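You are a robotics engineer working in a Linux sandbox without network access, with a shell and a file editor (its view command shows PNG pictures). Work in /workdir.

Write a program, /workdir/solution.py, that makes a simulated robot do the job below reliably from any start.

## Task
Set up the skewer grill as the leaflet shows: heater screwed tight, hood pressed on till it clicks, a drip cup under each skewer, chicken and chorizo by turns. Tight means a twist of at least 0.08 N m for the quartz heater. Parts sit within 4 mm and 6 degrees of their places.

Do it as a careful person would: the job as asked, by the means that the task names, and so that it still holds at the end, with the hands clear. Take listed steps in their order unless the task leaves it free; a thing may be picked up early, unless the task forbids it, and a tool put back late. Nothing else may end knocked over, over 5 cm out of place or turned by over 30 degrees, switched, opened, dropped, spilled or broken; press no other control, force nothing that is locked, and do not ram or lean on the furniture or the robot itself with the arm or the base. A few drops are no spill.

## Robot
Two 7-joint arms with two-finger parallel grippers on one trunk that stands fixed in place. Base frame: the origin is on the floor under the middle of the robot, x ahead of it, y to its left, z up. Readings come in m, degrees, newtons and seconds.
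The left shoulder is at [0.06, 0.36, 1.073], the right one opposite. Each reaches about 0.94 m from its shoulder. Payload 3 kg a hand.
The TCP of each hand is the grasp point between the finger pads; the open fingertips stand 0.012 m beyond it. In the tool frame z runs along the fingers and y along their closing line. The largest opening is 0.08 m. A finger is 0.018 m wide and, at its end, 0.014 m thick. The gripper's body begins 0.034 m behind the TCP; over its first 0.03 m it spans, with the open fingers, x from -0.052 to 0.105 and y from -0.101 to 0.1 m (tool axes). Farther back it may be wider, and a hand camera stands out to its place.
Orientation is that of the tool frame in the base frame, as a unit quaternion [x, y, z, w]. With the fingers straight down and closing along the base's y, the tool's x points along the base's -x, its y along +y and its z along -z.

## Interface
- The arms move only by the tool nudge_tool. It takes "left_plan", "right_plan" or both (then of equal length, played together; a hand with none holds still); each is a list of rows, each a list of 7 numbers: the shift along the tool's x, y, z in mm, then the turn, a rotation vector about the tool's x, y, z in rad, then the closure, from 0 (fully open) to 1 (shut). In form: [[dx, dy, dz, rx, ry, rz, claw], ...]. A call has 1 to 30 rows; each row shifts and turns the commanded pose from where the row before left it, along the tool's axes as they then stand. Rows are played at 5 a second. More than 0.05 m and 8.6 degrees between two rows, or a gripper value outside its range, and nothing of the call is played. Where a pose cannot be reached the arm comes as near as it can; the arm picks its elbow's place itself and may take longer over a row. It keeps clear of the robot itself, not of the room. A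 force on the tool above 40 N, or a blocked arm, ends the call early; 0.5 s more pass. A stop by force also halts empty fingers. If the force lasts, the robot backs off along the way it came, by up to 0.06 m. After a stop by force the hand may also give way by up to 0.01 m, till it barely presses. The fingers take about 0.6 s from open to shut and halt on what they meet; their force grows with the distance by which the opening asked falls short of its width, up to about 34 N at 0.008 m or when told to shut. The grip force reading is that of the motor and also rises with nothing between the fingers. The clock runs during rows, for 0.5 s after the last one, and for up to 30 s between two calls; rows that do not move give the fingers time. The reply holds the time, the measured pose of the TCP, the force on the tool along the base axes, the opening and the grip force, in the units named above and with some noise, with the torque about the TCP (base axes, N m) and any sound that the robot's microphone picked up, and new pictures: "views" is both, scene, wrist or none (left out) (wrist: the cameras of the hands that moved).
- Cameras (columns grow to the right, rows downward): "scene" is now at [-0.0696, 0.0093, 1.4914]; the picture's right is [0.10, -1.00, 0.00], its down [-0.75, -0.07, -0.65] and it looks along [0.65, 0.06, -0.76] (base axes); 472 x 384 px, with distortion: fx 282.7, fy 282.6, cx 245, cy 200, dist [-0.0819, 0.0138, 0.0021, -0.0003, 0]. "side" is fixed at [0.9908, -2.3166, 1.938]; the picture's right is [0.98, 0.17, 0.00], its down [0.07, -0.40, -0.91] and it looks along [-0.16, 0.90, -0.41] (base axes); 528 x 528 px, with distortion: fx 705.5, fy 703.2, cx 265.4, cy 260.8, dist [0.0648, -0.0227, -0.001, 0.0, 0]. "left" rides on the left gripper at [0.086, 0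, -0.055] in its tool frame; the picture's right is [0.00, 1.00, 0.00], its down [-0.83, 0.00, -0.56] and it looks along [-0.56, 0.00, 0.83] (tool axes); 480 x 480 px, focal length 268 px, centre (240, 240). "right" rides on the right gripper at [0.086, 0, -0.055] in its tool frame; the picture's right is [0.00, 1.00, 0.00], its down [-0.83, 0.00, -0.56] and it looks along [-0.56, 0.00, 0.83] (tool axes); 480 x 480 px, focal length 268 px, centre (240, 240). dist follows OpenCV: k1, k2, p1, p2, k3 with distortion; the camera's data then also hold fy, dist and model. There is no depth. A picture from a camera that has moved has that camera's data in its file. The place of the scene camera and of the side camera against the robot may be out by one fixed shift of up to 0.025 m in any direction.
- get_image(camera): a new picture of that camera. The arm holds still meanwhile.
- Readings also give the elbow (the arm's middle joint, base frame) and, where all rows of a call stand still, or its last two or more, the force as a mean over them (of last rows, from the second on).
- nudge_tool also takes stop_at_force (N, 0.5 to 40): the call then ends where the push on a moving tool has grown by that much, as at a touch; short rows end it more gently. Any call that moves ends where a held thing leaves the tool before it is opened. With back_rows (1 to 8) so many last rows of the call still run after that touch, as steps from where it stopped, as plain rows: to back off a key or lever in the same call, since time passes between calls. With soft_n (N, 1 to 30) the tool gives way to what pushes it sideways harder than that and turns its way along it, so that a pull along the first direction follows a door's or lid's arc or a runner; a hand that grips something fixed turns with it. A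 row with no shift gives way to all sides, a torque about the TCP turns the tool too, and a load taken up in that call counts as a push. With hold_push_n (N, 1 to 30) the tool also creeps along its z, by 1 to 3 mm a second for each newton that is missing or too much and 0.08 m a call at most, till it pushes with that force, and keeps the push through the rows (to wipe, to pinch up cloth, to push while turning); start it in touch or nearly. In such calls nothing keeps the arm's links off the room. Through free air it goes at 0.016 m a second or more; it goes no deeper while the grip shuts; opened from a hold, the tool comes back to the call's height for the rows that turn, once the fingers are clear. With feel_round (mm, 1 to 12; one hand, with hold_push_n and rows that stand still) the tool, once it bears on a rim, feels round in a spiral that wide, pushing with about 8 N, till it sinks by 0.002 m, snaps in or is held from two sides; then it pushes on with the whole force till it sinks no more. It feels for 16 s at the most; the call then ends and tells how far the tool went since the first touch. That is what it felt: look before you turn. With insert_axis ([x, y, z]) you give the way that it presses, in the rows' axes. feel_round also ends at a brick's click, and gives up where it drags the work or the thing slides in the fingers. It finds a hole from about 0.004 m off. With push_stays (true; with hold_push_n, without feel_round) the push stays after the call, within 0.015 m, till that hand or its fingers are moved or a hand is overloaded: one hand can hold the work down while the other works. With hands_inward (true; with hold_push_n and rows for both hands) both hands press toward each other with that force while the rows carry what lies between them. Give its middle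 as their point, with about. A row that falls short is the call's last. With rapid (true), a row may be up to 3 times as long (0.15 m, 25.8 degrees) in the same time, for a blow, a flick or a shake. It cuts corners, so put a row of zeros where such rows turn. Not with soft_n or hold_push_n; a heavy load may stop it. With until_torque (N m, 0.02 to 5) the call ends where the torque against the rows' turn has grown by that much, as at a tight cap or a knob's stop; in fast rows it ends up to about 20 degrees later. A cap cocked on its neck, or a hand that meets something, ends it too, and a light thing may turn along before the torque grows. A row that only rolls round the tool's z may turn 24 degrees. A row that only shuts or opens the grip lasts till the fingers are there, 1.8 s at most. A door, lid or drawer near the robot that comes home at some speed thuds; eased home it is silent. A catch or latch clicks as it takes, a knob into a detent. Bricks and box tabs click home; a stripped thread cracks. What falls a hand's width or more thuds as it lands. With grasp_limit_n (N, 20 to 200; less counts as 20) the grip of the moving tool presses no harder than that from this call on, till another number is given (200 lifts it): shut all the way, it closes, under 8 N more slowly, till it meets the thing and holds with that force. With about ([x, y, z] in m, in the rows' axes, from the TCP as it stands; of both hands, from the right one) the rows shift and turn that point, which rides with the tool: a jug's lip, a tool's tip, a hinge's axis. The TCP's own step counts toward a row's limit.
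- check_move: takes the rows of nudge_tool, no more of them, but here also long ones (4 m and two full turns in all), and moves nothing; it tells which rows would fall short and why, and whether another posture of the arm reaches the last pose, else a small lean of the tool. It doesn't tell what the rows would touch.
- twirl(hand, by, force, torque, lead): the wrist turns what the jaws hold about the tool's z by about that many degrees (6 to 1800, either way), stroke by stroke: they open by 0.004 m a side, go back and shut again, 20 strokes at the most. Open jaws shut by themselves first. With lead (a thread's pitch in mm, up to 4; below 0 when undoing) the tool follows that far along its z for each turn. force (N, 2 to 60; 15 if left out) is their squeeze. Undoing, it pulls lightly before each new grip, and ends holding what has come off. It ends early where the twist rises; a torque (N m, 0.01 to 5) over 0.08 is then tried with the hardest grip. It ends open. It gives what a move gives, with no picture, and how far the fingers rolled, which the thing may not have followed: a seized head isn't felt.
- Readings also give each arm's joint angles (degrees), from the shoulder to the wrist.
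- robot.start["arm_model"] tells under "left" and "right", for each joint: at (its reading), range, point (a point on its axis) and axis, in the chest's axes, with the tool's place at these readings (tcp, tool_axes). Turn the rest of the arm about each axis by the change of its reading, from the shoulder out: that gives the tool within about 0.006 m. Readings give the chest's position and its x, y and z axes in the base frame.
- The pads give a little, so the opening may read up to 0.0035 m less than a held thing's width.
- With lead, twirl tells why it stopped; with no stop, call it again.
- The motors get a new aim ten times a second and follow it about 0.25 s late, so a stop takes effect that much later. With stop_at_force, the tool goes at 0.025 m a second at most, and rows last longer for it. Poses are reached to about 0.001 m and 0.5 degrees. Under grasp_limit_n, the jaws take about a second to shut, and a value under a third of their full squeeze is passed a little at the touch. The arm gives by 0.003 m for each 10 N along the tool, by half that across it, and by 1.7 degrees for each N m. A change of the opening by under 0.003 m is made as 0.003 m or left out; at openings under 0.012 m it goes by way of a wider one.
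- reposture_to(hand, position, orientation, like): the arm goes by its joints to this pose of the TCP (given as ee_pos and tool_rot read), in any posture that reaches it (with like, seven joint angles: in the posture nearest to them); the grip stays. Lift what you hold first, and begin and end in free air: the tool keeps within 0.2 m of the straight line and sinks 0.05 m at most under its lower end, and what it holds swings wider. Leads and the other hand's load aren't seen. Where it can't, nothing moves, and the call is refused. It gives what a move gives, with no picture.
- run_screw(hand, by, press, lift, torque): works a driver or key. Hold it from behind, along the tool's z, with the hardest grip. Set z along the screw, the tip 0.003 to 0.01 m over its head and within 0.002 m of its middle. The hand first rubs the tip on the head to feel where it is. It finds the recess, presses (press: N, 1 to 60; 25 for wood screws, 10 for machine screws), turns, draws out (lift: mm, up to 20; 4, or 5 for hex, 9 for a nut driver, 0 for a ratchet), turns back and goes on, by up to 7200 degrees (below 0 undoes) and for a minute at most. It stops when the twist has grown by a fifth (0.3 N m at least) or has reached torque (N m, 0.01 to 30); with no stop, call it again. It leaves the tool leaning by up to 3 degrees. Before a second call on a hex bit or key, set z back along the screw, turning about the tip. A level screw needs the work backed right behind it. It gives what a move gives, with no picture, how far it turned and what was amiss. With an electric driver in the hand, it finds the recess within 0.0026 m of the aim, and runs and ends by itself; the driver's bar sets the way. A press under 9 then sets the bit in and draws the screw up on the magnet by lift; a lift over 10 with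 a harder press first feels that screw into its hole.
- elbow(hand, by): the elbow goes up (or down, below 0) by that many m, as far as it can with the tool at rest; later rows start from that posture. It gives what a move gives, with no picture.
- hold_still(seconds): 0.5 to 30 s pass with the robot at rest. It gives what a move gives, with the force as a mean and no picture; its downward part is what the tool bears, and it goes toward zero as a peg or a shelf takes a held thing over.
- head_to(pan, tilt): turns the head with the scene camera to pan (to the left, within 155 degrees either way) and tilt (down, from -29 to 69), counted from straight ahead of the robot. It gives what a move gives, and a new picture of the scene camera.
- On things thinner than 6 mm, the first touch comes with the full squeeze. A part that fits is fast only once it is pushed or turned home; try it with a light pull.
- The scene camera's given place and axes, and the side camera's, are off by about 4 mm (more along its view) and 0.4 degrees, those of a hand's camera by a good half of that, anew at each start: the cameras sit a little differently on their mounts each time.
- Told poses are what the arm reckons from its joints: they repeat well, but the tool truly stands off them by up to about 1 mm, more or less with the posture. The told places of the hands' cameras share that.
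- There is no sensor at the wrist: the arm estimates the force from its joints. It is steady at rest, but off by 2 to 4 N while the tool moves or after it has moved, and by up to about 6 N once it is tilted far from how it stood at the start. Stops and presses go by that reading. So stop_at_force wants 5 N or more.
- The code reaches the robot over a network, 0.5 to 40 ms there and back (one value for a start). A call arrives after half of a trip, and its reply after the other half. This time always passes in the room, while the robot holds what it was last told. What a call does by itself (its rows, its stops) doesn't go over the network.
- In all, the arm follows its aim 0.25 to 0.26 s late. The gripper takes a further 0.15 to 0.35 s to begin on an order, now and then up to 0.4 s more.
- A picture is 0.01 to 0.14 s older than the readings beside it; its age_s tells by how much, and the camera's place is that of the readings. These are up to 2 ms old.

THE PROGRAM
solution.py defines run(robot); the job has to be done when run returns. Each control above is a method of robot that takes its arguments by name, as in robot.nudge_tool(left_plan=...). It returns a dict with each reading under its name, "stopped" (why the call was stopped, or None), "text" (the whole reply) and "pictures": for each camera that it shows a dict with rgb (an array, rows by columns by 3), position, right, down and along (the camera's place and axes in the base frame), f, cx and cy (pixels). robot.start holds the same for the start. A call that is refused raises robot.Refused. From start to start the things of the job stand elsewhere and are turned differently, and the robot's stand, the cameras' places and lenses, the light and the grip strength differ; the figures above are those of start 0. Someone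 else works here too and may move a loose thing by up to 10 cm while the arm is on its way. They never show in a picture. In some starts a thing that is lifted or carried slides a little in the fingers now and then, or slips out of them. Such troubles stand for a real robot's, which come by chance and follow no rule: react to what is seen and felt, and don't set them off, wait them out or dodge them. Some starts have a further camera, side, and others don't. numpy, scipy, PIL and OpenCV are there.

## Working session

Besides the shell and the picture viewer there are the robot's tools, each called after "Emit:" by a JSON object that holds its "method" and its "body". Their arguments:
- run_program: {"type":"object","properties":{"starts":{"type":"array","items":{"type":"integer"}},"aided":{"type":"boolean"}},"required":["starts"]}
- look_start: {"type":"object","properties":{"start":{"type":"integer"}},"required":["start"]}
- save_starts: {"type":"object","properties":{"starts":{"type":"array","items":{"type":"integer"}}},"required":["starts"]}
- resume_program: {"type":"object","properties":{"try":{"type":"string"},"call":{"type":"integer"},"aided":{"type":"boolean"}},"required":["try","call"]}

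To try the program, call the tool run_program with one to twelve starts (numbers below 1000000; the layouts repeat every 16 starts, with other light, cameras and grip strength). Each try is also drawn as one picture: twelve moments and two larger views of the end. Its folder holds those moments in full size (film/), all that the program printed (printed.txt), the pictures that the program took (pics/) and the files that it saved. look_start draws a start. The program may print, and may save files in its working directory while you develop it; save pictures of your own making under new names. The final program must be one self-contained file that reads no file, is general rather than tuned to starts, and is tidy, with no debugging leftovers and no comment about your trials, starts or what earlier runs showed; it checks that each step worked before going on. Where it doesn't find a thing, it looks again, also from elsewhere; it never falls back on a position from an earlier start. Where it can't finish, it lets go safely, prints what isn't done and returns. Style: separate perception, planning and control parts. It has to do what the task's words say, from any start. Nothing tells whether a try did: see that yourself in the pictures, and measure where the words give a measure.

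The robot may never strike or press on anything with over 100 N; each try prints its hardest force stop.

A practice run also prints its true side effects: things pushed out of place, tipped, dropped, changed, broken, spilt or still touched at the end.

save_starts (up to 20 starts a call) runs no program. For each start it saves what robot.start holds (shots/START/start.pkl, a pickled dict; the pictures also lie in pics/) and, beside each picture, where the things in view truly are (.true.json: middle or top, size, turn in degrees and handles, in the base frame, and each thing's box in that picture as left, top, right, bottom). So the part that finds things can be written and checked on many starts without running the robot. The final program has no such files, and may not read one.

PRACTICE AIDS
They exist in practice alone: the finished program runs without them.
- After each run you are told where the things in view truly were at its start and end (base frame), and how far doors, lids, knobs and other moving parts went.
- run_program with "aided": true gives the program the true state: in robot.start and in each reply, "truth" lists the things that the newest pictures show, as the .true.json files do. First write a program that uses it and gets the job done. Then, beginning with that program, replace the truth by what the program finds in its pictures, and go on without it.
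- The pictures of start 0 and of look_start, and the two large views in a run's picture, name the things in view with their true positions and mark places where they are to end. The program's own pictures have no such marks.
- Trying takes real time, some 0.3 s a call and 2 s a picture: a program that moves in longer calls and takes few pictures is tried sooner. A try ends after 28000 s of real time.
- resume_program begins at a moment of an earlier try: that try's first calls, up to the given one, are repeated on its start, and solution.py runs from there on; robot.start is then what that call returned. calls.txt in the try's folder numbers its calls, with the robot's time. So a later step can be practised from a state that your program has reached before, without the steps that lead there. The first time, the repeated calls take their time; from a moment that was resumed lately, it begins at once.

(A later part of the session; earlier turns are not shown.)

```bash
cd /workdir && ls && wc -l src/*.py && cat build.py && ls runs 2>/dev/null | tail -20
```

```text
build.py
cal.py
cam0.py
cases.pkl
crop.py
dev.py
dims.py
ed.py
kin0.py
lib0.py
mont.py
mounts.pkl
old
pics
post.pkl
res.py
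runs
shots
sm.py
sm.sh
solution.py
src
start0
t.py
t2.py
t3.py
t4.py
tcases.py
tfall.py
tflip.py
tflip2.py
theld.py
tplan.py
tr.py
trec.py
tsyn.py
tsyn2.py
twatch.py
twhy.py
v
   333 src/a_model.py
   303 src/b_find.py
   310 src/b_see.py
   624 src/c_plan.py
   148 src/d_ctl.py
   411 src/e_job.py
   111 src/stub.py
    20 src/y_drop.py
    13 src/y_res.py
    84 src/z_dev.py
  2357 total
import sys
parts=['a_model','b_see','b_find','c_plan','d_ctl','e_job']+sys.argv[1:]
open('/workdir/solution.py','w').write(''.join(open(f'/workdir/src/{p}.py').read() for p in parts))
017_start35
017_start36
017_start37
017_start38
017_start39
018_start38
019_start38
020_start40
020_start41
020_start42
020_start43
020_start44
020_start45
020_start46
020_start47
020_start48
020_start49
020_start50
020_start51
021_start47
```

```bash
cd /workdir && cat src/e_job.py
```

```text
# ======================================================================================
# The job
# ======================================================================================

TRIES = 8            # for each step
TOUCH = 6            # N: the force that counts as a touch
CLICK_FORCE = 30     # N: the most with which the hood is pressed
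PULL_FORCE = 30      # N: the most with which the base is drawn
HEATER_TORQUE = 0.2  # N m: well over the 0.08 that counts as tight
HEATER_PITCH = 4     # mm


class NoWay(Setback):
    """A hand cannot get to a pose; it has not moved."""


class Job:
    def __init__(self, robot):
        self.arms = {side: Arm(robot, side) for side in SIDES}
        self.mounts = {side: Pose(np.zeros(3)) for side in SIDES}
        self.world = World()
        self.under_way = None      # the transfer whose part is in the fingers
        self.vacated = []          # places from which a part was seen to be gone
        self.pulled = False        # whether the base has been drawn nearer
        self.heater_depth = None   # how far the heater was last seen to be screwed in
        self.hood_clicked = False

    def run(self):
        steps = [("finding the parts", self.get_ready)]
        fastenings = {HEATER: ("screwing the heater tight", self.screw_heater),
                      HOOD: ("pressing the hood on", self.press_hood)}
        for slot in SLOTS:
            steps.append((f"putting on the {slot}", partial(self.fill, slot)))
            steps += [fastenings[slot.kind]] if slot.kind in fastenings else []
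        while steps and self.attempt(*steps[0]):
            steps.pop(0)
        with suppress(Setback):
            self.free_hands()
            for arm in self.arms.values():
                self.go(arm, lookouts(arm.side)[-1])
        print("Not done: " + ", ".join(name for name, _ in steps) if steps else "The grill is set up.")

    def attempt(self, name, step):
        """Does a step; after a setback it frees the hands, looks over the table and tries again."""
        for earlier in range(TRIES):
            try:
                if earlier:
                    self.free_hands()
                    self.survey()
                step()
                return True
            except Setback as setback:
                print(f"Setback in {name}: {setback}")
                if setback.lost:
                    self.world.lost_at = setback.lost.middle
        return False

    # ---- moving and looking

    def way(self, arm, start, end, load):
        way = Router(self.world, arm.side, arm.opening, self.arms[OTHER[arm.side]].hand, load).route(start, end)
        if way is None:
            raise NoWay(f"the {arm.side} hand has no free way")
        return way

    def go(self, arm, pose):
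        if norm(to_state(arm.side, arm.pose) - to_state(arm.side, pose)) > 5 * MM:
            arm.travel(self.way(arm, arm.pose, pose, arm.load))
            arm.mind_elbow()
            arm.settle(pose, 3 * MM)

    def retire(self, arm, pose):
        """Sends an empty hand to a pose in the open, and unwinds its arm there."""
        self.go(arm, pose)
        arm.open_to(FULL_OPENING)
        if arm.twisted:
            arm.unfold(pose)

    def look(self, arm):
        return View(arm.picture(), arm.pose, arm.opening, self.mounts[arm.side], [self.arms[OTHER[arm.side]].hand])

    def make_room(self, side, busy):
        """Sends the other hand to where it can watch without being in the way of these poses."""
        self.retire(self.arms[OTHER[side]], plan_watch(self.world, OTHER[side], busy))

    def look_from(self, poses_for):
        """Views from both hands, at those of their poses that they can get to."""
        views = []
        for arm in sorted(self.arms.values(), key=lambda arm: SIDES[arm.side] * arm.pose.p[1]):
            self.retire(self.arms[OTHER[arm.side]], lookouts(OTHER[arm.side])[-1])
            for pose in poses_for(arm.side):
                with suppress(NoWay):
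                    self.go(arm, pose)
                    arm.open_to(FULL_OPENING)
                    views.append(self.look(arm))
        return views

    def survey(self):
        """Looks over the table, and from more places as long as something is missing."""
        world, views, base = self.world, [], None
        rounds = [lookouts, partial(lookouts, farther=True)]
        if world.lost_at is not None:
            rounds.insert(1, partial(views_round, place=np.r_[world.lost_at[:2], world.table + 0.05]))
        for poses_for in rounds:
            views += self.look_from(poses_for)
            base = find_base(views, world)
            if base:
                world.base, world.table = base, world.table or base.pose.p[2]
                if take_stock(views, world, fallen_too=poses_for is not lookouts):
                    return
        if base is None:
            raise Setback("the base is not in sight")

    def calibrate(self, arm):
        """Finds from close views of the base how the hand's camera is mounted, and where the label is."""
        world, views = self.world, []
        poses = close_views(arm.side, world.base)
        self.make_room(arm.side, poses)
        for pose in poses:
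            with suppress(NoWay):
                self.go(arm, pose)
                views.append(self.look(arm))
        others = world.parts(world.base)
        if len(views) < 3:
            raise Setback("the base cannot be seen from close by")
        correction, base, _ = mount_error(views, world.base, others)
        for view in views:
            view.pose = view.pose @ correction
            seen = track([view], base, others)
            if seen is None or norm(seen.pose.p - base.pose.p) > 3 * MM:
                raise Setback("the base has moved")
        self.mounts[arm.side] = self.mounts[arm.side] @ correction
        world.base = with_label_in_front(views, base, others)
        return base.pose.p[2]

    def watch_grill(self, arm, *in_front):
        """Views of the grill from both hands, which agree on where the base is."""
        world = self.world
        views = [self.look(arm), self.look(self.arms[OTHER[arm.side]])]
        others = [*world.parts(world.base), *in_front]
        own, side = (paint_fit([view], world.base, others)[1] > 0.3 and track([view], world.base, others)
                     for view in views)
        if own or side and norm(side.pose.p - world.base.pose.p) > 3 * MM:
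            world.base = own or side
        elif not side:
            world.base = find_base(views, world) or world.base
        if side:
            views[1].pose = world.base.pose @ side.pose.inverse() @ views[1].pose
        return views

    def check_places(self, views):
        """Makes sure that no loose part is gone from a place that the views show."""
        for view, thing in product(views, self.world.loose):
            if all(norm(thing.middle - place) > 0.01 for place in self.vacated) \
                    and vanished(view, thing, self.world.parts(thing)):
                self.vacated.append(thing.middle)
                raise Setback(f"a {thing.kind.name} has been moved")

    # ---- handling parts

    def reach(self, arm, thing, grip):
        """Brings the open fingers round a part, and returns the part as it is seen there."""
        world = self.world
        others = [other for other in world.parts() if other.kind is not thing.kind or not overlap(thing, other)]
        arm.open_to(grip.opening)
        self.go(arm, grip.tool_pose(thing, world.table).backed(APPROACH))
        views = [self.look(arm)]
        believed, (thing, certainty) = thing, identify(views, thing, freedom_at_rest(thing), others)
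        if certainty < SURE:
            raise Setback(f"the {grip.kind.name} is not where it was")
        if thing.pose.z @ believed.pose.z < 0:
            world.remove(believed)
            world.add(thing)
            raise Setback(f"the {grip.kind.name} lies the other way round")
        self.check_places(views)
        arm.at_part, goal = True, grip.tool_pose(thing, world.table)
        touched = arm.feel(goal, TOUCH + 2)
        if touched and not (norm(arm.pose.p - goal.p) < 4 * MM and grip.reaches(thing, arm.pose)):
            raise Setback(f"the hand met something on its way to the {grip.kind.name}")
        views.append(self.look(arm))
        near = track(views[1:], thing, others)
        if near is None or norm(near.middle - thing.middle) > FINGER_GAP:
            raise Setback(f"the {grip.kind.name} is not between the fingers")
        thing = track(views, near, others) or near
        if not touched:
            arm.settle(grip.tool_pose(thing, world.table), 0.6 * MM)
        return thing

    @staticmethod
    def shut_on(arm, grip):
        arm.shut()
        if abs(arm.opening - grip.width) > 5 * MM or arm.opening < MM:
            raise Setback(f"the fingers do not hold the {grip.kind.name} as they should")

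    def grasp(self, arm, thing, grip):
        self.shut_on(arm, grip)
        across = arm.pose.R[:, 1]
        arm.held = thing.shifted((arm.pose.p - grip.tool_pose(thing, self.world.table).p) @ across * across)

    def release(self, arm):
        arm.open_to(arm.opening + (9 * MM if arm.closure == 1 else 0))
        arm.at_part = False
        arm.slide(arm.pose.backed(APPROACH))

    def lower(self, arm, transfer):
        (self.insert if transfer.entry else self.set_down)(arm, transfer)

    def set_down(self, arm, transfer):
        """Lowers the held part to its target in the open, or till it bears on something."""
        arm.held = track_held(self.watch_grill(arm, arm.held), arm.held, arm.pose, self.world.parts()) or arm.held
        goal = carrying_pose(arm.pose, arm.held, transfer.target)
        if transfer.target.lean > 8:
            goal = transfer.put.tool_pose(transfer.target, self.world.table)
        self.go(arm, goal.raised(HEADROOM))
        if arm.feel(goal, TOUCH, 0.003):
            arm.feel(goal, TOUCH, 0.003)

    def insert(self, arm, transfer):
        """Lowers the held part, under both cameras, till it sits at its target."""
        world, kind, entry = self.world, arm.load.kind, transfer.entry
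        touches = 0
        for _ in range(9):
            views = self.watch_grill(arm, arm.held)
            target = (world.seat(transfer.slot) if transfer.slot else transfer.target).shifted(transfer.early * UP)
            held = track_held(views, arm.held, arm.pose, world.parts())
            if held is None:
                raise Setback(f"the {kind.name} is not seen in the fingers")
            arm.held = held
            offset = held.pose.p - target.pose.p
            height, miss = offset[2], norm(offset[:2])
            if (held.sits_at(target) or kind in SKEWERS and miss < 9 * MM and height < 3 * MM
                    or kind is CUP and touches > 1 and miss < 2.5 * MM and height + transfer.early < 30 * MM):
                return
            goal = carrying_pose(arm.pose, held, target.shifted(transfer.probe(touches)))
            miss = norm((offset - transfer.probe(touches))[:2])
            if miss > 3 * MM and height < entry + 5 * MM:
                arm.slide(arm.pose.raised(entry + 15 * MM - height))
                height = entry + 15 * MM
            if miss > 8 * MM:
                self.go(arm, goal.raised(height))
                continue
            arm.settle(goal.raised(height + (1.5 * MM if touches else 0)))
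            depth = 25 * MM if height > 0.1 else 0.0 if transfer.early else -4 * MM
            touches += arm.feel(goal.raised(depth), TOUCH + min(touches, 3), 0.005 if height > 0.1 else 0.003)
        raise Setback(f"the {kind.name} does not go into its place")

    def carry_out(self, transfer):
        world, arm = self.world, self.arms[transfer.side]
        take = transfer.take.tool_pose(transfer.thing, world.table)
        put = transfer.put.tool_pose(transfer.target, world.table)
        self.make_room(arm.side, passage(take, 0.15) + passage(put, 0.15))
        thing = self.reach(arm, transfer.thing, transfer.take)
        world.remove(transfer.thing)
        lifted = arm.pose.raised(rise_of(thing, Obstacles.of(world)))
        load = Thing(thing.kind, arm.pose.inverse() @ thing.pose)
        way = self.way(arm, lifted, transfer.hover(world.table), load)
        self.grasp(arm, thing, transfer.take)
        self.under_way = replace(transfer, thing=thing)
        arm.travel(way, lead_in=arm.line(lifted, 0.008))
        self.lower(arm, transfer)
        if transfer.slot == Slot(HOOD):
            self.click(arm)
        self.release(arm)
        views = self.watch_grill(arm, transfer.target)
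        seen = track(views, world.seat(transfer.slot) if transfer.slot else transfer.target, world.parts())
        in_order = seen and not world.fallen()
        if seen:
            world.add(seen)
        else:
            world.lost_at = transfer.target.middle
        if in_order:
            self.check_places(views)
        else:
            self.survey()

    def shun(self, transfer):
        """Notes the end of a transfer at which it failed, so that another grip is tried there next."""
        carried = self.arms[transfer.side].load is not None
        grip, thing = (transfer.put, transfer.target) if carried else (transfer.take, transfer.thing)
        self.world.shunned.append(grip.tool_pose(thing, self.world.table).raised(carried * transfer.early))

    def pull_base(self):
        """Draws the base a little nearer by one of its spindles. False if there is no room for that."""
        world, planner = self.world, Planner(self.world)
        pull = planner.pull()
        hold = pull and planner.hold(pull[0], SPINDLE.tilts)
        if not hold:
            return False
        (spindle, shift), (side, grip) = pull, hold
        arm, on_base = self.arms[side], world.base.pose.inverse() @ grip.tool_pose(spindle, world.table)
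        self.make_room(side, [world.base.pose @ on_base, (world.base.pose @ on_base).backed(APPROACH).shifted(shift)])
        arm.open_to(grip.opening)
        self.go(arm, (world.base.pose @ on_base).backed(APPROACH))
        self.watch_grill(arm)
        if norm(arm.pose.p - (world.base.pose @ on_base).backed(APPROACH).p) > 0.01:
            raise Setback("the base has moved")
        arm.at_part = True
        arm.settle(world.base.pose @ on_base, MM)
        self.shut_on(arm, grip)
        arm.feel(arm.pose.shifted(shift), PULL_FORCE, 0.003)
        self.release(arm)
        self.pulled = True
        self.survey()
        return True

    def put_back(self, arm):
        """Sets the held part down where it came from or, failing that, on what is under it."""
        back = replace(self.under_way, target=self.under_way.thing, put=self.under_way.take, early=0.0, slot=None)
        try:
            arm.feel(arm.pose.raised(rise_of(arm.held, Obstacles.of(self.world))), 2 * TOUCH)
            if arm.twisted:
                aloft = lookouts(arm.side)[-1].raised(0.1)
                arm.travel(self.way(arm, arm.pose, aloft, arm.load))
                arm.unfold(aloft)
            self.go(arm, back.hover(self.world.table))
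            self.lower(arm, back)
        except Setback:
            if not arm.load:
                raise
            arm.feel(arm.pose.raised(self.world.table - arm.pose.p[2]), TOUCH)
            self.world.lost_at = arm.held.middle
        self.world.loose.append(arm.held)
        self.release(arm)

    def free_hands(self):
        """Puts back what a hand holds, and brings both hands out into the open."""
        for arm in self.arms.values():
            if arm.load:
                self.put_back(arm)
            elif arm.at_part:
                self.release(arm)

    # ---- the steps

    def get_ready(self):
        if self.world.base is None:
            for arm in self.arms.values():
                rest = lookouts(arm.side)[-1]
                arm.slide(arm.pose.raised(max(rest.p[2] - arm.pose.p[2], 0)))
                arm.unfold(rest)
            self.survey()
        self.world.table = np.mean([self.calibrate(arm) for arm in self.arms.values()])
        self.survey()

    def fill(self, last):
        """Fills a slot, and any earlier one that has to be emptied meanwhile."""
        for _ in range(12):
            due = [slot for slot in SLOTS[:SLOTS.index(last) + 1] if slot not in self.world.filled]
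            if not due:
                return
            slot = due[0]
            if not self.world.spare(slot.kind):
                raise Setback(f"no {slot.kind.name} is in sight")
            if not Planner(self.world).can_serve(slot, np.inf if self.pulled else AWKWARD) and self.pull_base():
                continue
            transfer = Planner(self.world).toward(*due)
            if transfer is None:
                raise Setback(f"the {slot.kind.name} cannot be taken as it lies")
            try:
                self.carry_out(transfer)
            except Setback as setback:
                if not setback.lost:
                    self.shun(transfer)
                raise
        raise Setback(f"the {slot.kind.name} does not stay in its place")

    def hold_in_place(self, slot, tilts, depth=0.0):
        """Brings open fingers round a part on the grill, which has sunk by this depth."""
        while not (plan := Planner(self.world).hold(self.world.seat(slot), tilts)):
            if not self.pull_base():
                raise Setback(f"the {slot} is out of reach")
        seat, (side, grip) = self.world.seat(slot).shifted(-depth * UP), plan
        pose = grip.tool_pose(seat, self.world.table)
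        self.make_room(side, [pose, pose.backed(APPROACH)])
        return self.arms[side], self.reach(self.arms[side], seat, grip), grip

    def screw_heater(self):
        """Turns the heater till it takes the torque, and sees that it is down. A jammed one is eased first."""
        world = self.world
        arm, _, _ = self.hold_in_place(Slot(HEATER), (0,), self.heater_depth or 0.0)
        if self.heater_depth is not None:
            arm.twirl(by=-120, force=20, lead=-HEATER_PITCH)
        for _ in range(3):
            stopped = arm.twirl(by=1100, force=20, torque=HEATER_TORQUE, lead=HEATER_PITCH)
            if stopped:
                break
        self.release(arm)
        self.heater_depth = depth_sunk(self.watch_grill(arm), world.seat(Slot(HEATER)), [world.base])
        if "torque asked for" not in str(stopped) or (self.heater_depth or 0.0) < (HEATER.sink - 3) * MM:
            raise Setback("the heater is not screwed home")

    def click(self, arm):
        """Presses the held hood down, unless it has clicked already."""
        if not arm.heard_click:
            arm.feel(arm.pose.raised(-0.018), CLICK_FORCE, MM)
        self.hood_clicked = arm.heard_click

    def press_hood(self):
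        if not self.hood_clicked:
            arm, hood, grip = self.hold_in_place(Slot(HOOD), HOOD.tilts)
            self.grasp(arm, hood, grip)
            self.click(arm)
            self.release(arm)
        if not self.hood_clicked:
            raise Setback("the hood did not click")


def run(robot):
    Job(robot).run()
```

```bash
cd /workdir && cat src/d_ctl.py && cat src/z_dev.py
```

```text
# ======================================================================================
# Control
# ======================================================================================

FULL_OPENING = 0.08
ELBOW_UP = [0, 10, 0, 115, 0, 55, 0]   # joint angles of an arm that reaches straight ahead


class Setback(Exception):
    """A step did not work; the job looks again, near the lost part if there is one, and retries."""

    def __init__(self, reason, lost=None):
        super().__init__(reason)
        self.lost = lost


class Arm:
    """One arm. Every move starts from the pose that was last measured."""

    def __init__(self, robot, side):
        self.robot, self.side = robot, side
        self.reply = robot.start
        self.closure = self.closure_for(self.opening)
        self.load = None           # the part in the fingers, with its pose in the tool frame
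        self.at_part = False       # whether the fingers have gone in round a part
        self.heard_click = False   # since the fingers last shut

    @staticmethod
    def closure_for(opening):
        return float(np.clip(1 - opening / FULL_OPENING, 0, 1))

    @property
    def pose(self):
        return Pose(np.array(self.reply[f"{self.side}_ee_pos"]),
                    Rotation.from_quat(self.reply[f"{self.side}_tool_rot"]).as_matrix())

    @property
    def opening(self):
        return self.reply[f"{self.side}_gripper_width"]

    @property
    def hand(self):
        return Thing(hand_kind(round(self.opening / MM)), self.pose)

    @property
    def held(self):
        return Thing(self.load.kind, self.pose @ self.load.pose)

    @held.setter
    def held(self, thing):
        self.load = Thing(thing.kind, self.pose.inverse() @ thing.pose)

    def call(self, control, **arguments):
        """Runs one of the robot's controls, and returns why it stopped early, or None."""
        opening = self.opening
        try:
            self.reply = control(**arguments)
        except self.robot.Refused as refusal:
            raise Setback(f"a move was refused: {refusal}") from refusal
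        self.heard_click |= any(sound in str(self.reply.get("heard")) for sound in ("snap", "click"))
        if self.load and ("left the tool" in str(self.reply["stopped"]) or self.opening < max(opening - 6 * MM, MM)):
            lost, self.load, self.at_part = self.held, None, False
            raise Setback(f"the {lost.kind.name} left the fingers", lost)
        return self.reply["stopped"]

    def picture(self):
        return self.robot.get_image(camera=self.side)["pictures"][self.side]

    def play(self, poses, **options):
        """Plays one row for each pose, and returns why it stopped early, or None."""
        rows = []
        for before, after in zip([self.pose, *poses], poses):
            step = before.inverse() @ after
            rows.append([*map(float, step.p / MM), *map(float, Rotation.from_matrix(step.R).as_rotvec()), self.closure])
        for first in range(0, len(rows), 30):
            stopped = self.call(self.robot.nudge_tool, **{f"{self.side}_plan": rows[first:first + 30]}, **options)
            if stopped:
                return stopped
        return None

    def line(self, goal, step):
        return [to_pose(state) for state in between(to_state(self.side, self.pose), to_state(self.side, goal), step)]

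    def travel(self, corners, lead_in=()):
        """Follows a way through free air, easing into and out of its corners."""
        step = 0.028 if self.load else 0.035
        poses = list(lead_in)
        for a, b in zip(corners, corners[1:]):
            if norm(b - a) > MM:
                shares = np.linspace(0, np.pi, int(np.pi / 2 * norm(b - a) / step) + 3)[1:]
                poses += [to_pose(a + (b - a) * (1 - np.cos(share)) / 2) for share in shares]
        stopped = self.play(poses + [to_pose(corners[-1])])
        if stopped:
            raise Setback(f"a move was stopped: {stopped}")

    def settle(self, goal, tolerance=0.35 * MM):
        """Takes out what is left between the tool and a pose close by."""
        for _ in range(3):
            if norm(to_state(self.side, self.pose) - to_state(self.side, goal)) < 3 * tolerance \
                    and norm(self.pose.p - goal.p) < tolerance:
                break
            if self.feel(goal, 10):
                raise Setback("the hand met something")
        if norm(self.pose.p - goal.p) > 3 * MM + tolerance:
            raise Setback("the arm does not reach its aim")

    def feel(self, goal, force, step=0.005):
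        """Moves straight toward a pose; True if it met this force on the way."""
        return bool(self.play(self.line(goal, step) + [goal], stop_at_force=force))

    def slide(self, goal):
        """Moves straight to a pose, out of a tight place."""
        self.travel([to_state(self.side, self.pose), to_state(self.side, goal)])

    def unfold(self, pose):
        """Goes to a pose in free air by the joints, which puts the elbow up."""
        self.call(self.robot.reposture_to, hand=self.side, position=pose.p.tolist(),
                  orientation=Rotation.from_matrix(pose.R).as_quat().tolist(), like=ELBOW_UP)

    @property
    def twisted(self):
        """Whether the joints of the shoulder or of the wrist have wound against each other."""
        angles = self.reply[f"{self.side}_joint angles"]
        return abs(angles[2]) > 70 or abs(angles[4]) > 110

    def mind_elbow(self):
        """Raises the elbow if it has sunk to one side."""
        across = unit(np.cross(UP, arm_posture(self.side, self.pose)[0] - SHOULDER[self.side]))
        if abs((self.reply[f"{self.side}_elbow"] - SHOULDER[self.side]) @ across) > 0.1:
            with suppress(Setback):
                self.call(self.robot.elbow, hand=self.side, by=0.1)

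    def open_to(self, opening):
        self.load, self.closure = None, self.closure_for(opening)
        if abs(self.opening - min(opening, FULL_OPENING)) > MM:
            self.play([self.pose] * 2)

    def shut(self):
        self.closure, self.heard_click = 1.0, False
        self.play([self.pose] * 2, grasp_limit_n=200)

    def twirl(self, **how):
        opening = self.opening
        stopped = self.call(self.robot.twirl, hand=self.side, **how)
        self.open_to(opening)
        return stopped


import pickle,time,sys,traceback
np.set_printoptions(suppress=True,precision=1,linewidth=200)
_K={'red grill base':BASE,'quartz heater':HEATER,'slotted heater guard':GUARD,'guard hood':HOOD,'drip cup':CUP,'chicken skewer':CHICKEN,'chorizo skewer':CHORIZO}
_S=dict(n=0,truth=[],t=0,job=None,calls=0)
def _ser(t): return t and (t.kind.name,t.pose.p,t.pose.R)
def _err(t):
    c=[x for x in _S['truth'] if _K.get(x['name']) is t.kind]
    if not c: return ''
    x=min(c,key=lambda x:norm(t.middle-x['centre']));return f" err {(t.middle-x['centre'])/MM} tilt {x['tilt']}"
def _p(*a): print(f"[{_S['t']:.0f} p{_S['n']} c{_S['calls']}]",*a)
def _picture(s):
    r=s.robot.get_image(camera=s.side);_S['n']+=1;_S['calls']+=1;j=_S['job'];w=j.world
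    T=_S['T']=r.get('truth',[]);_S['truth']=T+[x for x in _S['truth'] if x.get('n')==_S['n']-1]
    for x in T:x['n']=_S['n']
    tag=sys._getframe(3).f_code.co_name
    o=j.arms[OTHER[s.side]]
    pickle.dump({**s.reply,**{k:v for k,v in o.reply.items() if k.startswith(o.side)},**r,'mount':(j.mounts[s.side].p,j.mounts[s.side].R),'mounts':{h:(m.p,m.R) for h,m in j.mounts.items()},
      'world':dict(base=_ser(w.base),table=w.table,filled=[(x.kind.name,x.spindle) for x in w.filled],loose=[_ser(t) for t in w.loose],sockets=[_ser(t) for t in w.sockets],posts=[_ser(t) for t in w.posts],bare=w.bare,edges=w.edges,lost_at=w.lost_at),
      'held':[_ser(a.held) for a in j.arms.values() if a.load]},open(f"p{_S['n']:03d}_{tag}.pkl",'wb'))
    return r['pictures'][s.side]
Arm.picture=_picture
_call=Arm.call
def _c(s,control,**k):
    _S['calls']+=1;e0=s.reply[s.side+'_elbow']
    try: return _call(s,control,**k)
    except Setback as e:
        _p('   call setback',e,s.pose.p/MM);raise
    finally:
        r=s.reply;_S['t']=r['time_s']
        if 'hand' in k: _p('   ',s.side,{a:b for a,b in k.items() if a in('by','like')},'elbow',e0,r[s.side+'_elbow'],r[s.side+'_joint angles'],r['stopped'],r.get('fingers rolled',''))
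        elif r['stopped'] or r.get('heard'): _p('    stop',str(r['stopped'])[:50],r.get('heard',''),s.pose.p/MM,r[s.side+'_wrist_force'])
        for a in r:
            if 'reach' in a and 'by' not in k:_p('    SHORT',a,str(r[a])[:200],r[s.side+'_joint angles'])
        if abs(r[s.side+'_elbow'][1])>0.6:_p('    ELBOW',s.side,r[s.side+'_elbow'])
Arm.call=_c
_locate=locate;_C=[]
def locate(views,thing,*a):
    f,c=_locate(views,thing,*a);_C.append(float(c));return f,c
def _wrap(fn):
    def g(views,thing,*a):
        _C.clear();f=fn(views,thing,*a);who=sys._getframe(1).f_code.co_name;c=max(_C)
        if thing.kind is RACK_SOCKET:pass
        elif not f: _p(f'     {who} {thing.kind.name} v{len(views)} UNSEEN',' '.join(f'{x:.2f}' for x in sorted(_C)[:-4:-1]),_err(thing))
        elif c<0.75 or norm(f.middle-thing.middle)>2.5*MM or who in('insert','set_down','carry_out'):
            _p(f'     {who} {f.kind.name} v{len(views)}',' '.join(f'{x:.2f}' for x in sorted(_C)[:-4:-1]),f'moved {(f.middle-thing.middle)/MM} lean {f.lean:.1f}'+_err(f))
        return f
    return g
_identify=identify
def identify(*a,**k):
    n=len(_C);f,c=_identify(*a,**k);del _C[n:];_C.append(float(c));return f,c
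track=_wrap(track);track_held=_wrap(track_held)
_find=find
def find(views,kind,count,searches,known):
    _C.clear();t0=time.process_time();r=_find(views,kind,count,searches,known)
    _p(f'     find {kind.name} {len(r)}/{count} searches {len(searches)} {time.process_time()-t0:.0f}s',' '.join(f'{x:.2f}' for x in sorted(_C)[::-1][:count+2]));return r
_ts=take_stock
def take_stock(views,world,*a,**k):
    t0=time.process_time();old=list(world.loose);r=_ts(views,world,*a,**k)
    _p(f'  stock {r} {time.process_time()-t0:.0f}s table {world.table:.4f} posts {len(world.posts)} bare {len(world.bare)} base {world.base.pose.p/MM} yaw {azimuth_of(world.base.pose.R[:,0]):.0f}'+_err(world.base),'missing',[(k.name,world.missing(k)) for k in PARTS if world.missing(k)])
    for t in world.loose:
        if old and not any(norm(t.middle-o.middle)<0.008 for o in old):_p('   NEW',t.kind.name,t.middle/MM,f'lean {t.lean:.0f} az {azimuth_of(t.pose.z):.0f}',_err(t))
    seen={}
    for v in views:
        for x in v.T:seen[(x['name'],*np.round(x['centre'],2))]=x
    for x in seen.values():
        k=_K.get(x['name'])
        if k and not any(t.kind is k and norm(t.middle-x['centre'])<0.013 for t in world.parts()):_p('   TRUTH unfound',k.name,x['centre'],x['tilt'])
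    return r
_look=Job.look
def _lk(s,arm):
    v=_look(s,arm);v.T=_S['T'];return v
Job.look=_lk
_co=Job.carry_out
def _carry(s,t):
    _p(f'TRANSFER {t.slot or t.thing.kind.name+" to table"} {t.side} cost {t.cost:.1f} from {t.thing.middle/MM} lean {t.thing.lean:.0f} to {t.target.middle/MM} lean {t.target.lean:.0f} hold {t.take.hold} tilt {t.take.tilt} short {t.take.short} az {t.take.azimuth}>{t.put.azimuth} early {t.early}');_co(s,t)
Job.carry_out=_carry
def run(robot):
    j=_S['job']=Job(robot);t0=time.process_time();out=sys.stdout;sys.stdout=open('log.txt','w',buffering=1)
    try: j.run()
    except Exception: traceback.print_exc(file=sys.stdout)
    _p('END cpu',round(time.process_time()-t0),{h:m.p/MM for h,m in j.mounts.items()});sys.stdout=out
    print(''.join(l for l in open('log.txt') if not l.startswith('[') and 'let go' not in l)[-400:]+' '*3000)
```

```bash
cd /workdir && cat src/a_model.py
```

```text
"""Sets up the skewer grill: heater, guard, hood, six drip cups, chicken, chorizo.

Parts of this file: geometry and part models, perception, planning, control, and the job.
Lengths are in metres and angles in degrees unless a name or a comment says otherwise.
"""
from collections import namedtuple
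from contextlib import suppress
from dataclasses import dataclass, field, replace
from functools import cached_property, lru_cache, partial
from itertools import chain, product
from operator import attrgetter, itemgetter

import cv2
import numpy as np
from scipy import ndimage
from scipy.spatial import ConvexHull
from scipy.spatial.transform import Rotation

# ======================================================================================
# Geometry and part models
# ======================================================================================

MM = 0.001
UP = np.array([0.0, 0.0, 1.0])
FINGERS_DOWN = np.diag([-1.0, 1.0, -1.0])
SIDES = {"left": 1.0, "right": -1.0}
OTHER = {"left": "right", "right": "left"}
SHOULDER = {side: np.array([0.06, 0.36 * sign, 1.073]) for side, sign in SIDES.items()}
CAMERA_PLACE = np.array([0.086, 0.0, -0.055])
CAMERA_ALONG = np.array([-0.5625, 0.0, 0.8268])


def norm(v):
    return np.linalg.norm(v, axis=-1)


def unit(v):
    return v / np.maximum(norm(v), 1e-12)[..., None]


def heading(azimuth):
    return np.array([np.cos(np.radians(azimuth)), np.sin(np.radians(azimuth)), 0.0])


def azimuth_of(v):
    return np.degrees(np.arctan2(v[1], v[0]))


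def wrap(angle, middle=0.0, period=360.0):
    return (angle - middle + period / 2) % period - period / 2 + middle


def angle_between(a, b):
    return np.degrees(np.arctan2(norm(np.cross(a, b)), a @ b))


def turn(axis, angle):
    return Rotation.from_rotvec(np.radians(angle) * np.asarray(axis, float)).as_matrix()


def align(a, b):
    """The shortest rotation that takes the direction a to b."""
    axis = np.cross(a, b)
    return turn(unit(axis) if norm(axis) > 1e-9 else [1, 0, 0], angle_between(a, b))


@lru_cache(maxsize=None)
def tool_axes(azimuth, tilt):
    """Fingers down, camera looking toward the azimuth, fingertips swung that way by the tilt."""
    return turn(UP, azimuth) @ turn([0, 1, 0], -tilt) @ FINGERS_DOWN


@dataclass(frozen=True, eq=False)
class Pose:
    """A place p and the axes R (columns) of a frame."""
    p: np.ndarray
    R: np.ndarray = field(default_factory=lambda: np.eye(3))

    @property
    def z(self):
        return self.R[:, 2]

    def __matmul__(self, other):
        return Pose(self.p + self.R @ other.p, self.R @ other.R)

    def inverse(self):
        return Pose(-self.p @ self.R, self.R.T)

    def outward(self, points):
        return points @ self.R.T + self.p

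    def inward(self, points):
        return (points - self.p) @ self.R

    def shifted(self, shift):
        return Pose(self.p + shift, self.R)

    def raised(self, height):
        return self.shifted(height * UP)

    def backed(self, distance):
        return self.shifted(-distance * self.z)


@dataclass(frozen=True, eq=False)
class Lathe:
    """A solid of revolution of one colour. Its section has corners (radius, height), anticlockwise, in mm."""
    paint: str              # none for a piece of no fixed form, which only hides what lies behind it
    corners: tuple
    at: tuple = (0, 0)
    rounded: bool = False   # its corners stand for a smooth curve and show no rims
    slack: float = 0.0      # by how much a real piece may differ from it


def ring(paint, *corners, at=(0, 0)):
    return Lathe(paint, corners, at)


def solid(paint, *corners):
    return Lathe(paint, ((0, corners[0][1]), *corners, (0, corners[-1][1])))


def tube(foot, at=(0, 0)):
    """The steel tube that takes the tip of a skewer."""
    return ring("steel", (2.5, foot), (7.3, foot), (7.4, foot + 32), (4.8, foot + 34), (2.5, foot + 28), at=at)


def lump(paint, *corners, slack=0.0):
    return replace(solid(paint, *corners), rounded=True, slack=slack)


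@dataclass(frozen=True, eq=False)
class Kind:
    """A kind of part, round about its z axis, with its origin at its foot. Sizes in mm."""
    name: str
    hull: tuple              # cylinders (x, y, radius, bottom, top) that enclose it
    shape: tuple = ()        # the lathes that it is seen to be made of
    marks: tuple = ()        # points (paint, x, y, z) that show this paint from all sides
    clarity: float = 0.65    # the share of its edges that a picture usually shows
    count: int = 1           # how many of them the grill has
    rests: tuple = ()        # leans at which it comes to rest when it has fallen over
    rights: tuple = ()       # leans from which it falls upright by itself
    holds: tuple = ()        # heights and widths at which it can be taken; it is put on by the first
    tilts: tuple = ()        # tilts of the tool against its axis, the favourite first
    seat: float = 0          # height of its foot over the foot of the base when it is put on
    entry: float = 0         # length of the straight way down to that seat
    sink: float = 0          # how much deeper it goes when it is fastened

    @property
    def length(self):
        return max(top for *_, top in self.hull)


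def skewer(name, paint, slack, clarity, piece):
    food = [lump(paint, *((radius, middle + height) for radius, height in piece), slack=slack)
            for middle in (50.8, 73.6, 96.4, 119.2)]
    slices = [solid("", (15, middle - 2), (15, middle + 2)) for middle in (61.8, 84.6, 107.4)]
    return Kind(name, hull=((0, 0, 2, 0, 38), (0, 0, 17, 38, 130), (0, 0, 7, 130, 172)),
                shape=(solid("steel", (0.4, 0), (1.7, 8), (2, 138.4)), *food, *slices,
                       lump("black", (3.6, 138.4), (6.5, 142.4), (6.7, 170.1), (5.5, 171.5))),
                marks=((paint, 0, 0, 119), ("black", 0, 0, 156), (paint, 0, 0, 96)), clarity=clarity,
                count=3, rests=(90, 86, 94), holds=((157, 14), (165, 14), (150, 14), (24, 4), (15, 4), (7, 4)),
                tilts=(15, 20, 10, 25, 5, 30, 35, 40, 45, 50, 55), seat=48, entry=38)


PLATE_TOP, SPINDLE_TOP, SPINDLE_RING = 44.0, 78.0, 76.0
SPINDLES = [SPINDLE_RING * heading(60 * i) for i in range(6)]

BASE = Kind("base",
            hull=((0, 0, 114, 0, PLATE_TOP), (0, 0, 20, PLATE_TOP, 57),
                  *((x, y, 7, PLATE_TOP, SPINDLE_TOP) for x, y, _ in SPINDLES)),
            shape=(lump("red", (109.3, 4), (113.8, 11), (112.5, 34), (111.7, 38), (108, 39.2)),
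                   solid("plain", (106.8, 39.3), (107.2, 44)),
                   ring("white", (14.5, 44), (19.8, 44), (20.2, 56), (15.7, 56)),
                   *(tube(PLATE_TOP, at=(x, y)) for x, y, _ in SPINDLES)),
            marks=tuple(("plain", 1.2 * x, 1.2 * y, PLATE_TOP) for x, y, _ in SPINDLES), clarity=0.57)
HEATER = Kind("heater", hull=((0, 0, 14, 0, 128),),
              shape=(solid("yellow", (13.1, 0.9), (13.6, 11.8)), solid("white", (14, 11.8), (14.1, 29.4), (10.4, 33)),
                     solid("steel", (10.5, 33), (10.5, 103.8)), solid("white", (10.5, 103.8), (14, 106.8), (14, 126), (12.2, 128))),
              marks=(("white", 0, 0, 20), ("white", 0, 0, 117), ("plain", 0, 0, 68)), clarity=0.53, rests=(90,),
              holds=((117, 28), (21, 28)), tilts=(30, 35, 40, 45, 20, 50, 55, 10), seat=54, entry=10, sink=10)
GUARD = Kind("guard", hull=((0, 0, 23.5, 0, 140), (0, 0, 28, 0, 3)),
             shape=(ring("dusky", (21.8, 0), (28, 0), (28, 1), (23.1, 1.5), (23.1, 140), (21.8, 140)),),
             marks=(("dusky", 0, 0, 70), ("dusky", 0, 0, 10), ("dusky", 0, 0, 130)), rests=(92,),
             holds=((128, 46.5), (70, 46.5), (20, 46.5)), tilts=(35, 40, 45, 50, 55, 25, 15), seat=44, entry=140)
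HOOD = Kind("hood", hull=((0, 0, 27, 0, 14), (0, 0, 11, 14, 40)),
            shape=(solid("steel", (27, 0), (27.1, 11), (7.4, 19.8)),
                   lump("black", (7, 19.8), (10.6, 25.2), (10.6, 37.9), (9, 39.8))),
            marks=(("black", 0, 0, 31), ("plain", 0, 0, 14)), rests=(121, 180), rights=(20, 35, 50),
            holds=((35, 21), (6, 54)), tilts=(20, 15, 25, 10, 30, 35, 0), seat=178, entry=16, sink=2)
CUP = Kind("cup", hull=((0, 0, 26.5, 0, 16),),
           shape=(ring("steel", (9, 0), (25.2, 0), (26.5, 16), (24, 16), (23, 2.8), (12.4, 2.6), (12.6, 11), (8, 11)),),
           marks=tuple(("plain", *17 * heading(angle)[:2], 13) for angle in (0, 90, 180, 270)),
           count=6, rests=(180, 86), rights=(20, 40, 92, 98, 104), holds=((17.5, 52), (8, 52)),
           tilts=(15, 20, 10, 25, 30, 5, 0, -10, -20, -30), seat=44, entry=41)
CHICKEN = skewer("chicken", "yellow", 1.2, 0.45,
                 ((5, -8), (10.3, -5.5), (12.7, -1.8), (12.7, 1.8), (10.3, 5.5), (5, 8)))
CHORIZO = skewer("chorizo", "red", 0.5, 0.55, ((12, -8.6), (13.1, -4), (13.1, 5), (12.2, 8.6)))
SKEWERS = (CHICKEN, CHORIZO)
PARTS = (*SKEWERS, GUARD, HEATER, CUP, HOOD)
SPINDLE = Kind("spindle", ((0, 0, 7, 0, SPINDLE_TOP - PLATE_TOP),), holds=((24, 14.5),), tilts=(15, 25, 35))
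RACK_TOP, RACK_FLOOR = 10.0, 14.0   # heights of the rack's plate, and of the tip of a skewer in it
RACK_SOCKET = Kind("rack socket", shape=(tube(RACK_TOP),), clarity=0.6,   # a tube on its square of the plate
                   hull=((0, 0, 8, 0, 45), (0, 0, 37, 0, 13),
                         *((x, y, 12, 0, 13) for x, y in product((-26, 26), (-26, 26)))))
POST = Kind("edge of something that is no part of the grill", ((0, 0, 12, 0, 280),))


@lru_cache(maxsize=None)
def hand_kind(opening):
    """A gripper in its tool frame, for an opening in mm."""
    return Kind("hand", ((0, 0, 60, -260, -110), (94, 0, 20, -82, -48), (-40, 0, 20, -80, -44),
                         *((0, y, 24, -125, -34) for y in (-80, -40, 0, 40, 80)),
                         *((0, side * (opening / 2 + 9), 13, -34, 12) for side in (-1, 1))))


@dataclass(eq=False)
class Thing:
    kind: Kind
    pose: Pose

    def point(self, height):
        """The point of its axis at this height (mm) over its foot."""
        return self.pose.p + height * MM * self.pose.z

    def shifted(self, shift):
        return Thing(self.kind, self.pose.shifted(shift))

    @property
    def middle(self):
        return self.point(self.kind.length / 2)

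    @property
    def lean(self):
        return angle_between(self.pose.z, UP)

    @property
    def bottom(self):
        return self.pose.p[2] - foot_height(self.kind, self.lean)

    def same(self, other):
        return self.kind is other.kind and norm(self.pose.p - other.pose.p) < MM

    def between_pads(self, tool, margin):
        """Whether its axis passes the finger pads of a tool, with a margin in mm."""
        x, _, z = tool.inward(self.pose.p + np.outer(np.arange(self.kind.length) * MM, self.pose.z)).T / MM
        return np.any((np.abs(x) < 9 + margin) & (np.abs(z) < 12 + margin))

    def sits_at(self, seat):
        offset = (self.middle - seat.middle) / MM
        return (norm(offset[:2]) < 4 and -self.kind.sink - 3 < offset[2] < 3
                and angle_between(self.pose.z, seat.pose.z) < 6)


def foot_height(kind, lean):
    """How high the foot of a part is over a floor on which it rests with this lean."""
    sine, cosine = np.sin(np.radians(lean)), np.cos(np.radians(lean))
    return MM * max(radius * sine - height * cosine for lathe in kind.shape for radius, height in lathe.corners)


def resting(kind, spot, lean, azimuth):
    """A part that rests with its middle over a spot, and leans toward the azimuth."""
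    axes = turn(UP, azimuth) @ turn([0, 1, 0], lean)
    foot = spot - kind.length / 2 * MM * axes[:, 2] * [1, 1, 0] + foot_height(kind, lean) * UP
    return Thing(kind, Pose(foot, axes))


@dataclass(frozen=True)
class Slot:
    """A place on the grill: in its middle, or on one of the six spindles."""
    kind: Kind
    spindle: int = -1

    def __str__(self):
        return self.kind.name + (f" on spindle {self.spindle + 1}" if self.spindle >= 0 else "")


# The order of the leaflet. The spindles that lie away from the label are served first.
SLOTS = (Slot(HEATER), Slot(GUARD), Slot(HOOD), *(Slot(CUP, i) for i in (1, 2, 0, 3, 5, 4)),
         *(Slot(CHICKEN, i) for i in (2, 4, 0)), *(Slot(CHORIZO, i) for i in (3, 1, 5)))


class World:
    """What is believed about the table."""

    def __init__(self):
        self.base = None
        self.table = 0.0     # height of its top
        self.filled = []     # slots that hold their parts
        self.loose = []      # parts that are not on the grill yet
        self.sockets = []    # those of the skewer rack
        self.posts = []      # these stand for the leaflet, the walls and whatever else bounds the table
        self.bare = []       # spots where the bare table top was seen
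        self.edges = None    # of the table top: rows (a, b, c) with a x + b y + c < 0 on it
        self.lost_at = None  # where a part was last lost
        self.shunned = []    # tool poses at which taking or putting has failed

    def inland(self, points):
        """How far places lie from the nearest edge of the table."""
        return -np.max(points[..., :2] @ self.edges[:, :2].T + self.edges[:, 2], axis=-1)

    def seat(self, slot):
        """The part of a slot as it stands once it is put on."""
        place = SPINDLES[slot.spindle] if slot.spindle >= 0 else np.zeros(3)
        return Thing(slot.kind, Pose(self.base.pose.outward((place + slot.kind.seat * UP) * MM)))

    def open_slots(self, kind):
        return [slot for slot in SLOTS if slot.kind is kind and slot not in self.filled]

    def spare(self, kind):
        return [thing for thing in self.loose if thing.kind is kind]

    def missing(self, kind):
        return len(self.open_slots(kind)) - len(self.spare(kind))

    def add(self, thing):
        """Notes a part that was seen: in its slot if it sits in one, else as loose."""
        slots = [slot for slot in self.open_slots(thing.kind) if thing.sits_at(self.seat(slot))]
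        if slots:
            self.filled += slots
        else:
            self.loose.append(thing)

    def remove(self, thing):
        self.loose = [other for other in self.loose if not other.same(thing)]
        self.filled = [slot for slot in self.filled if not self.seat(slot).same(thing)]

    def parts(self, *without):
        everything = [self.base, *self.loose, *map(self.seat, self.filled)]
        return [thing for thing in everything if thing and not any(map(thing.same, without))]

    def fallen(self):
        return [thing for thing in self.loose if thing.lean > 8 or thing.pose.p[2] > self.table + 0.025]
```

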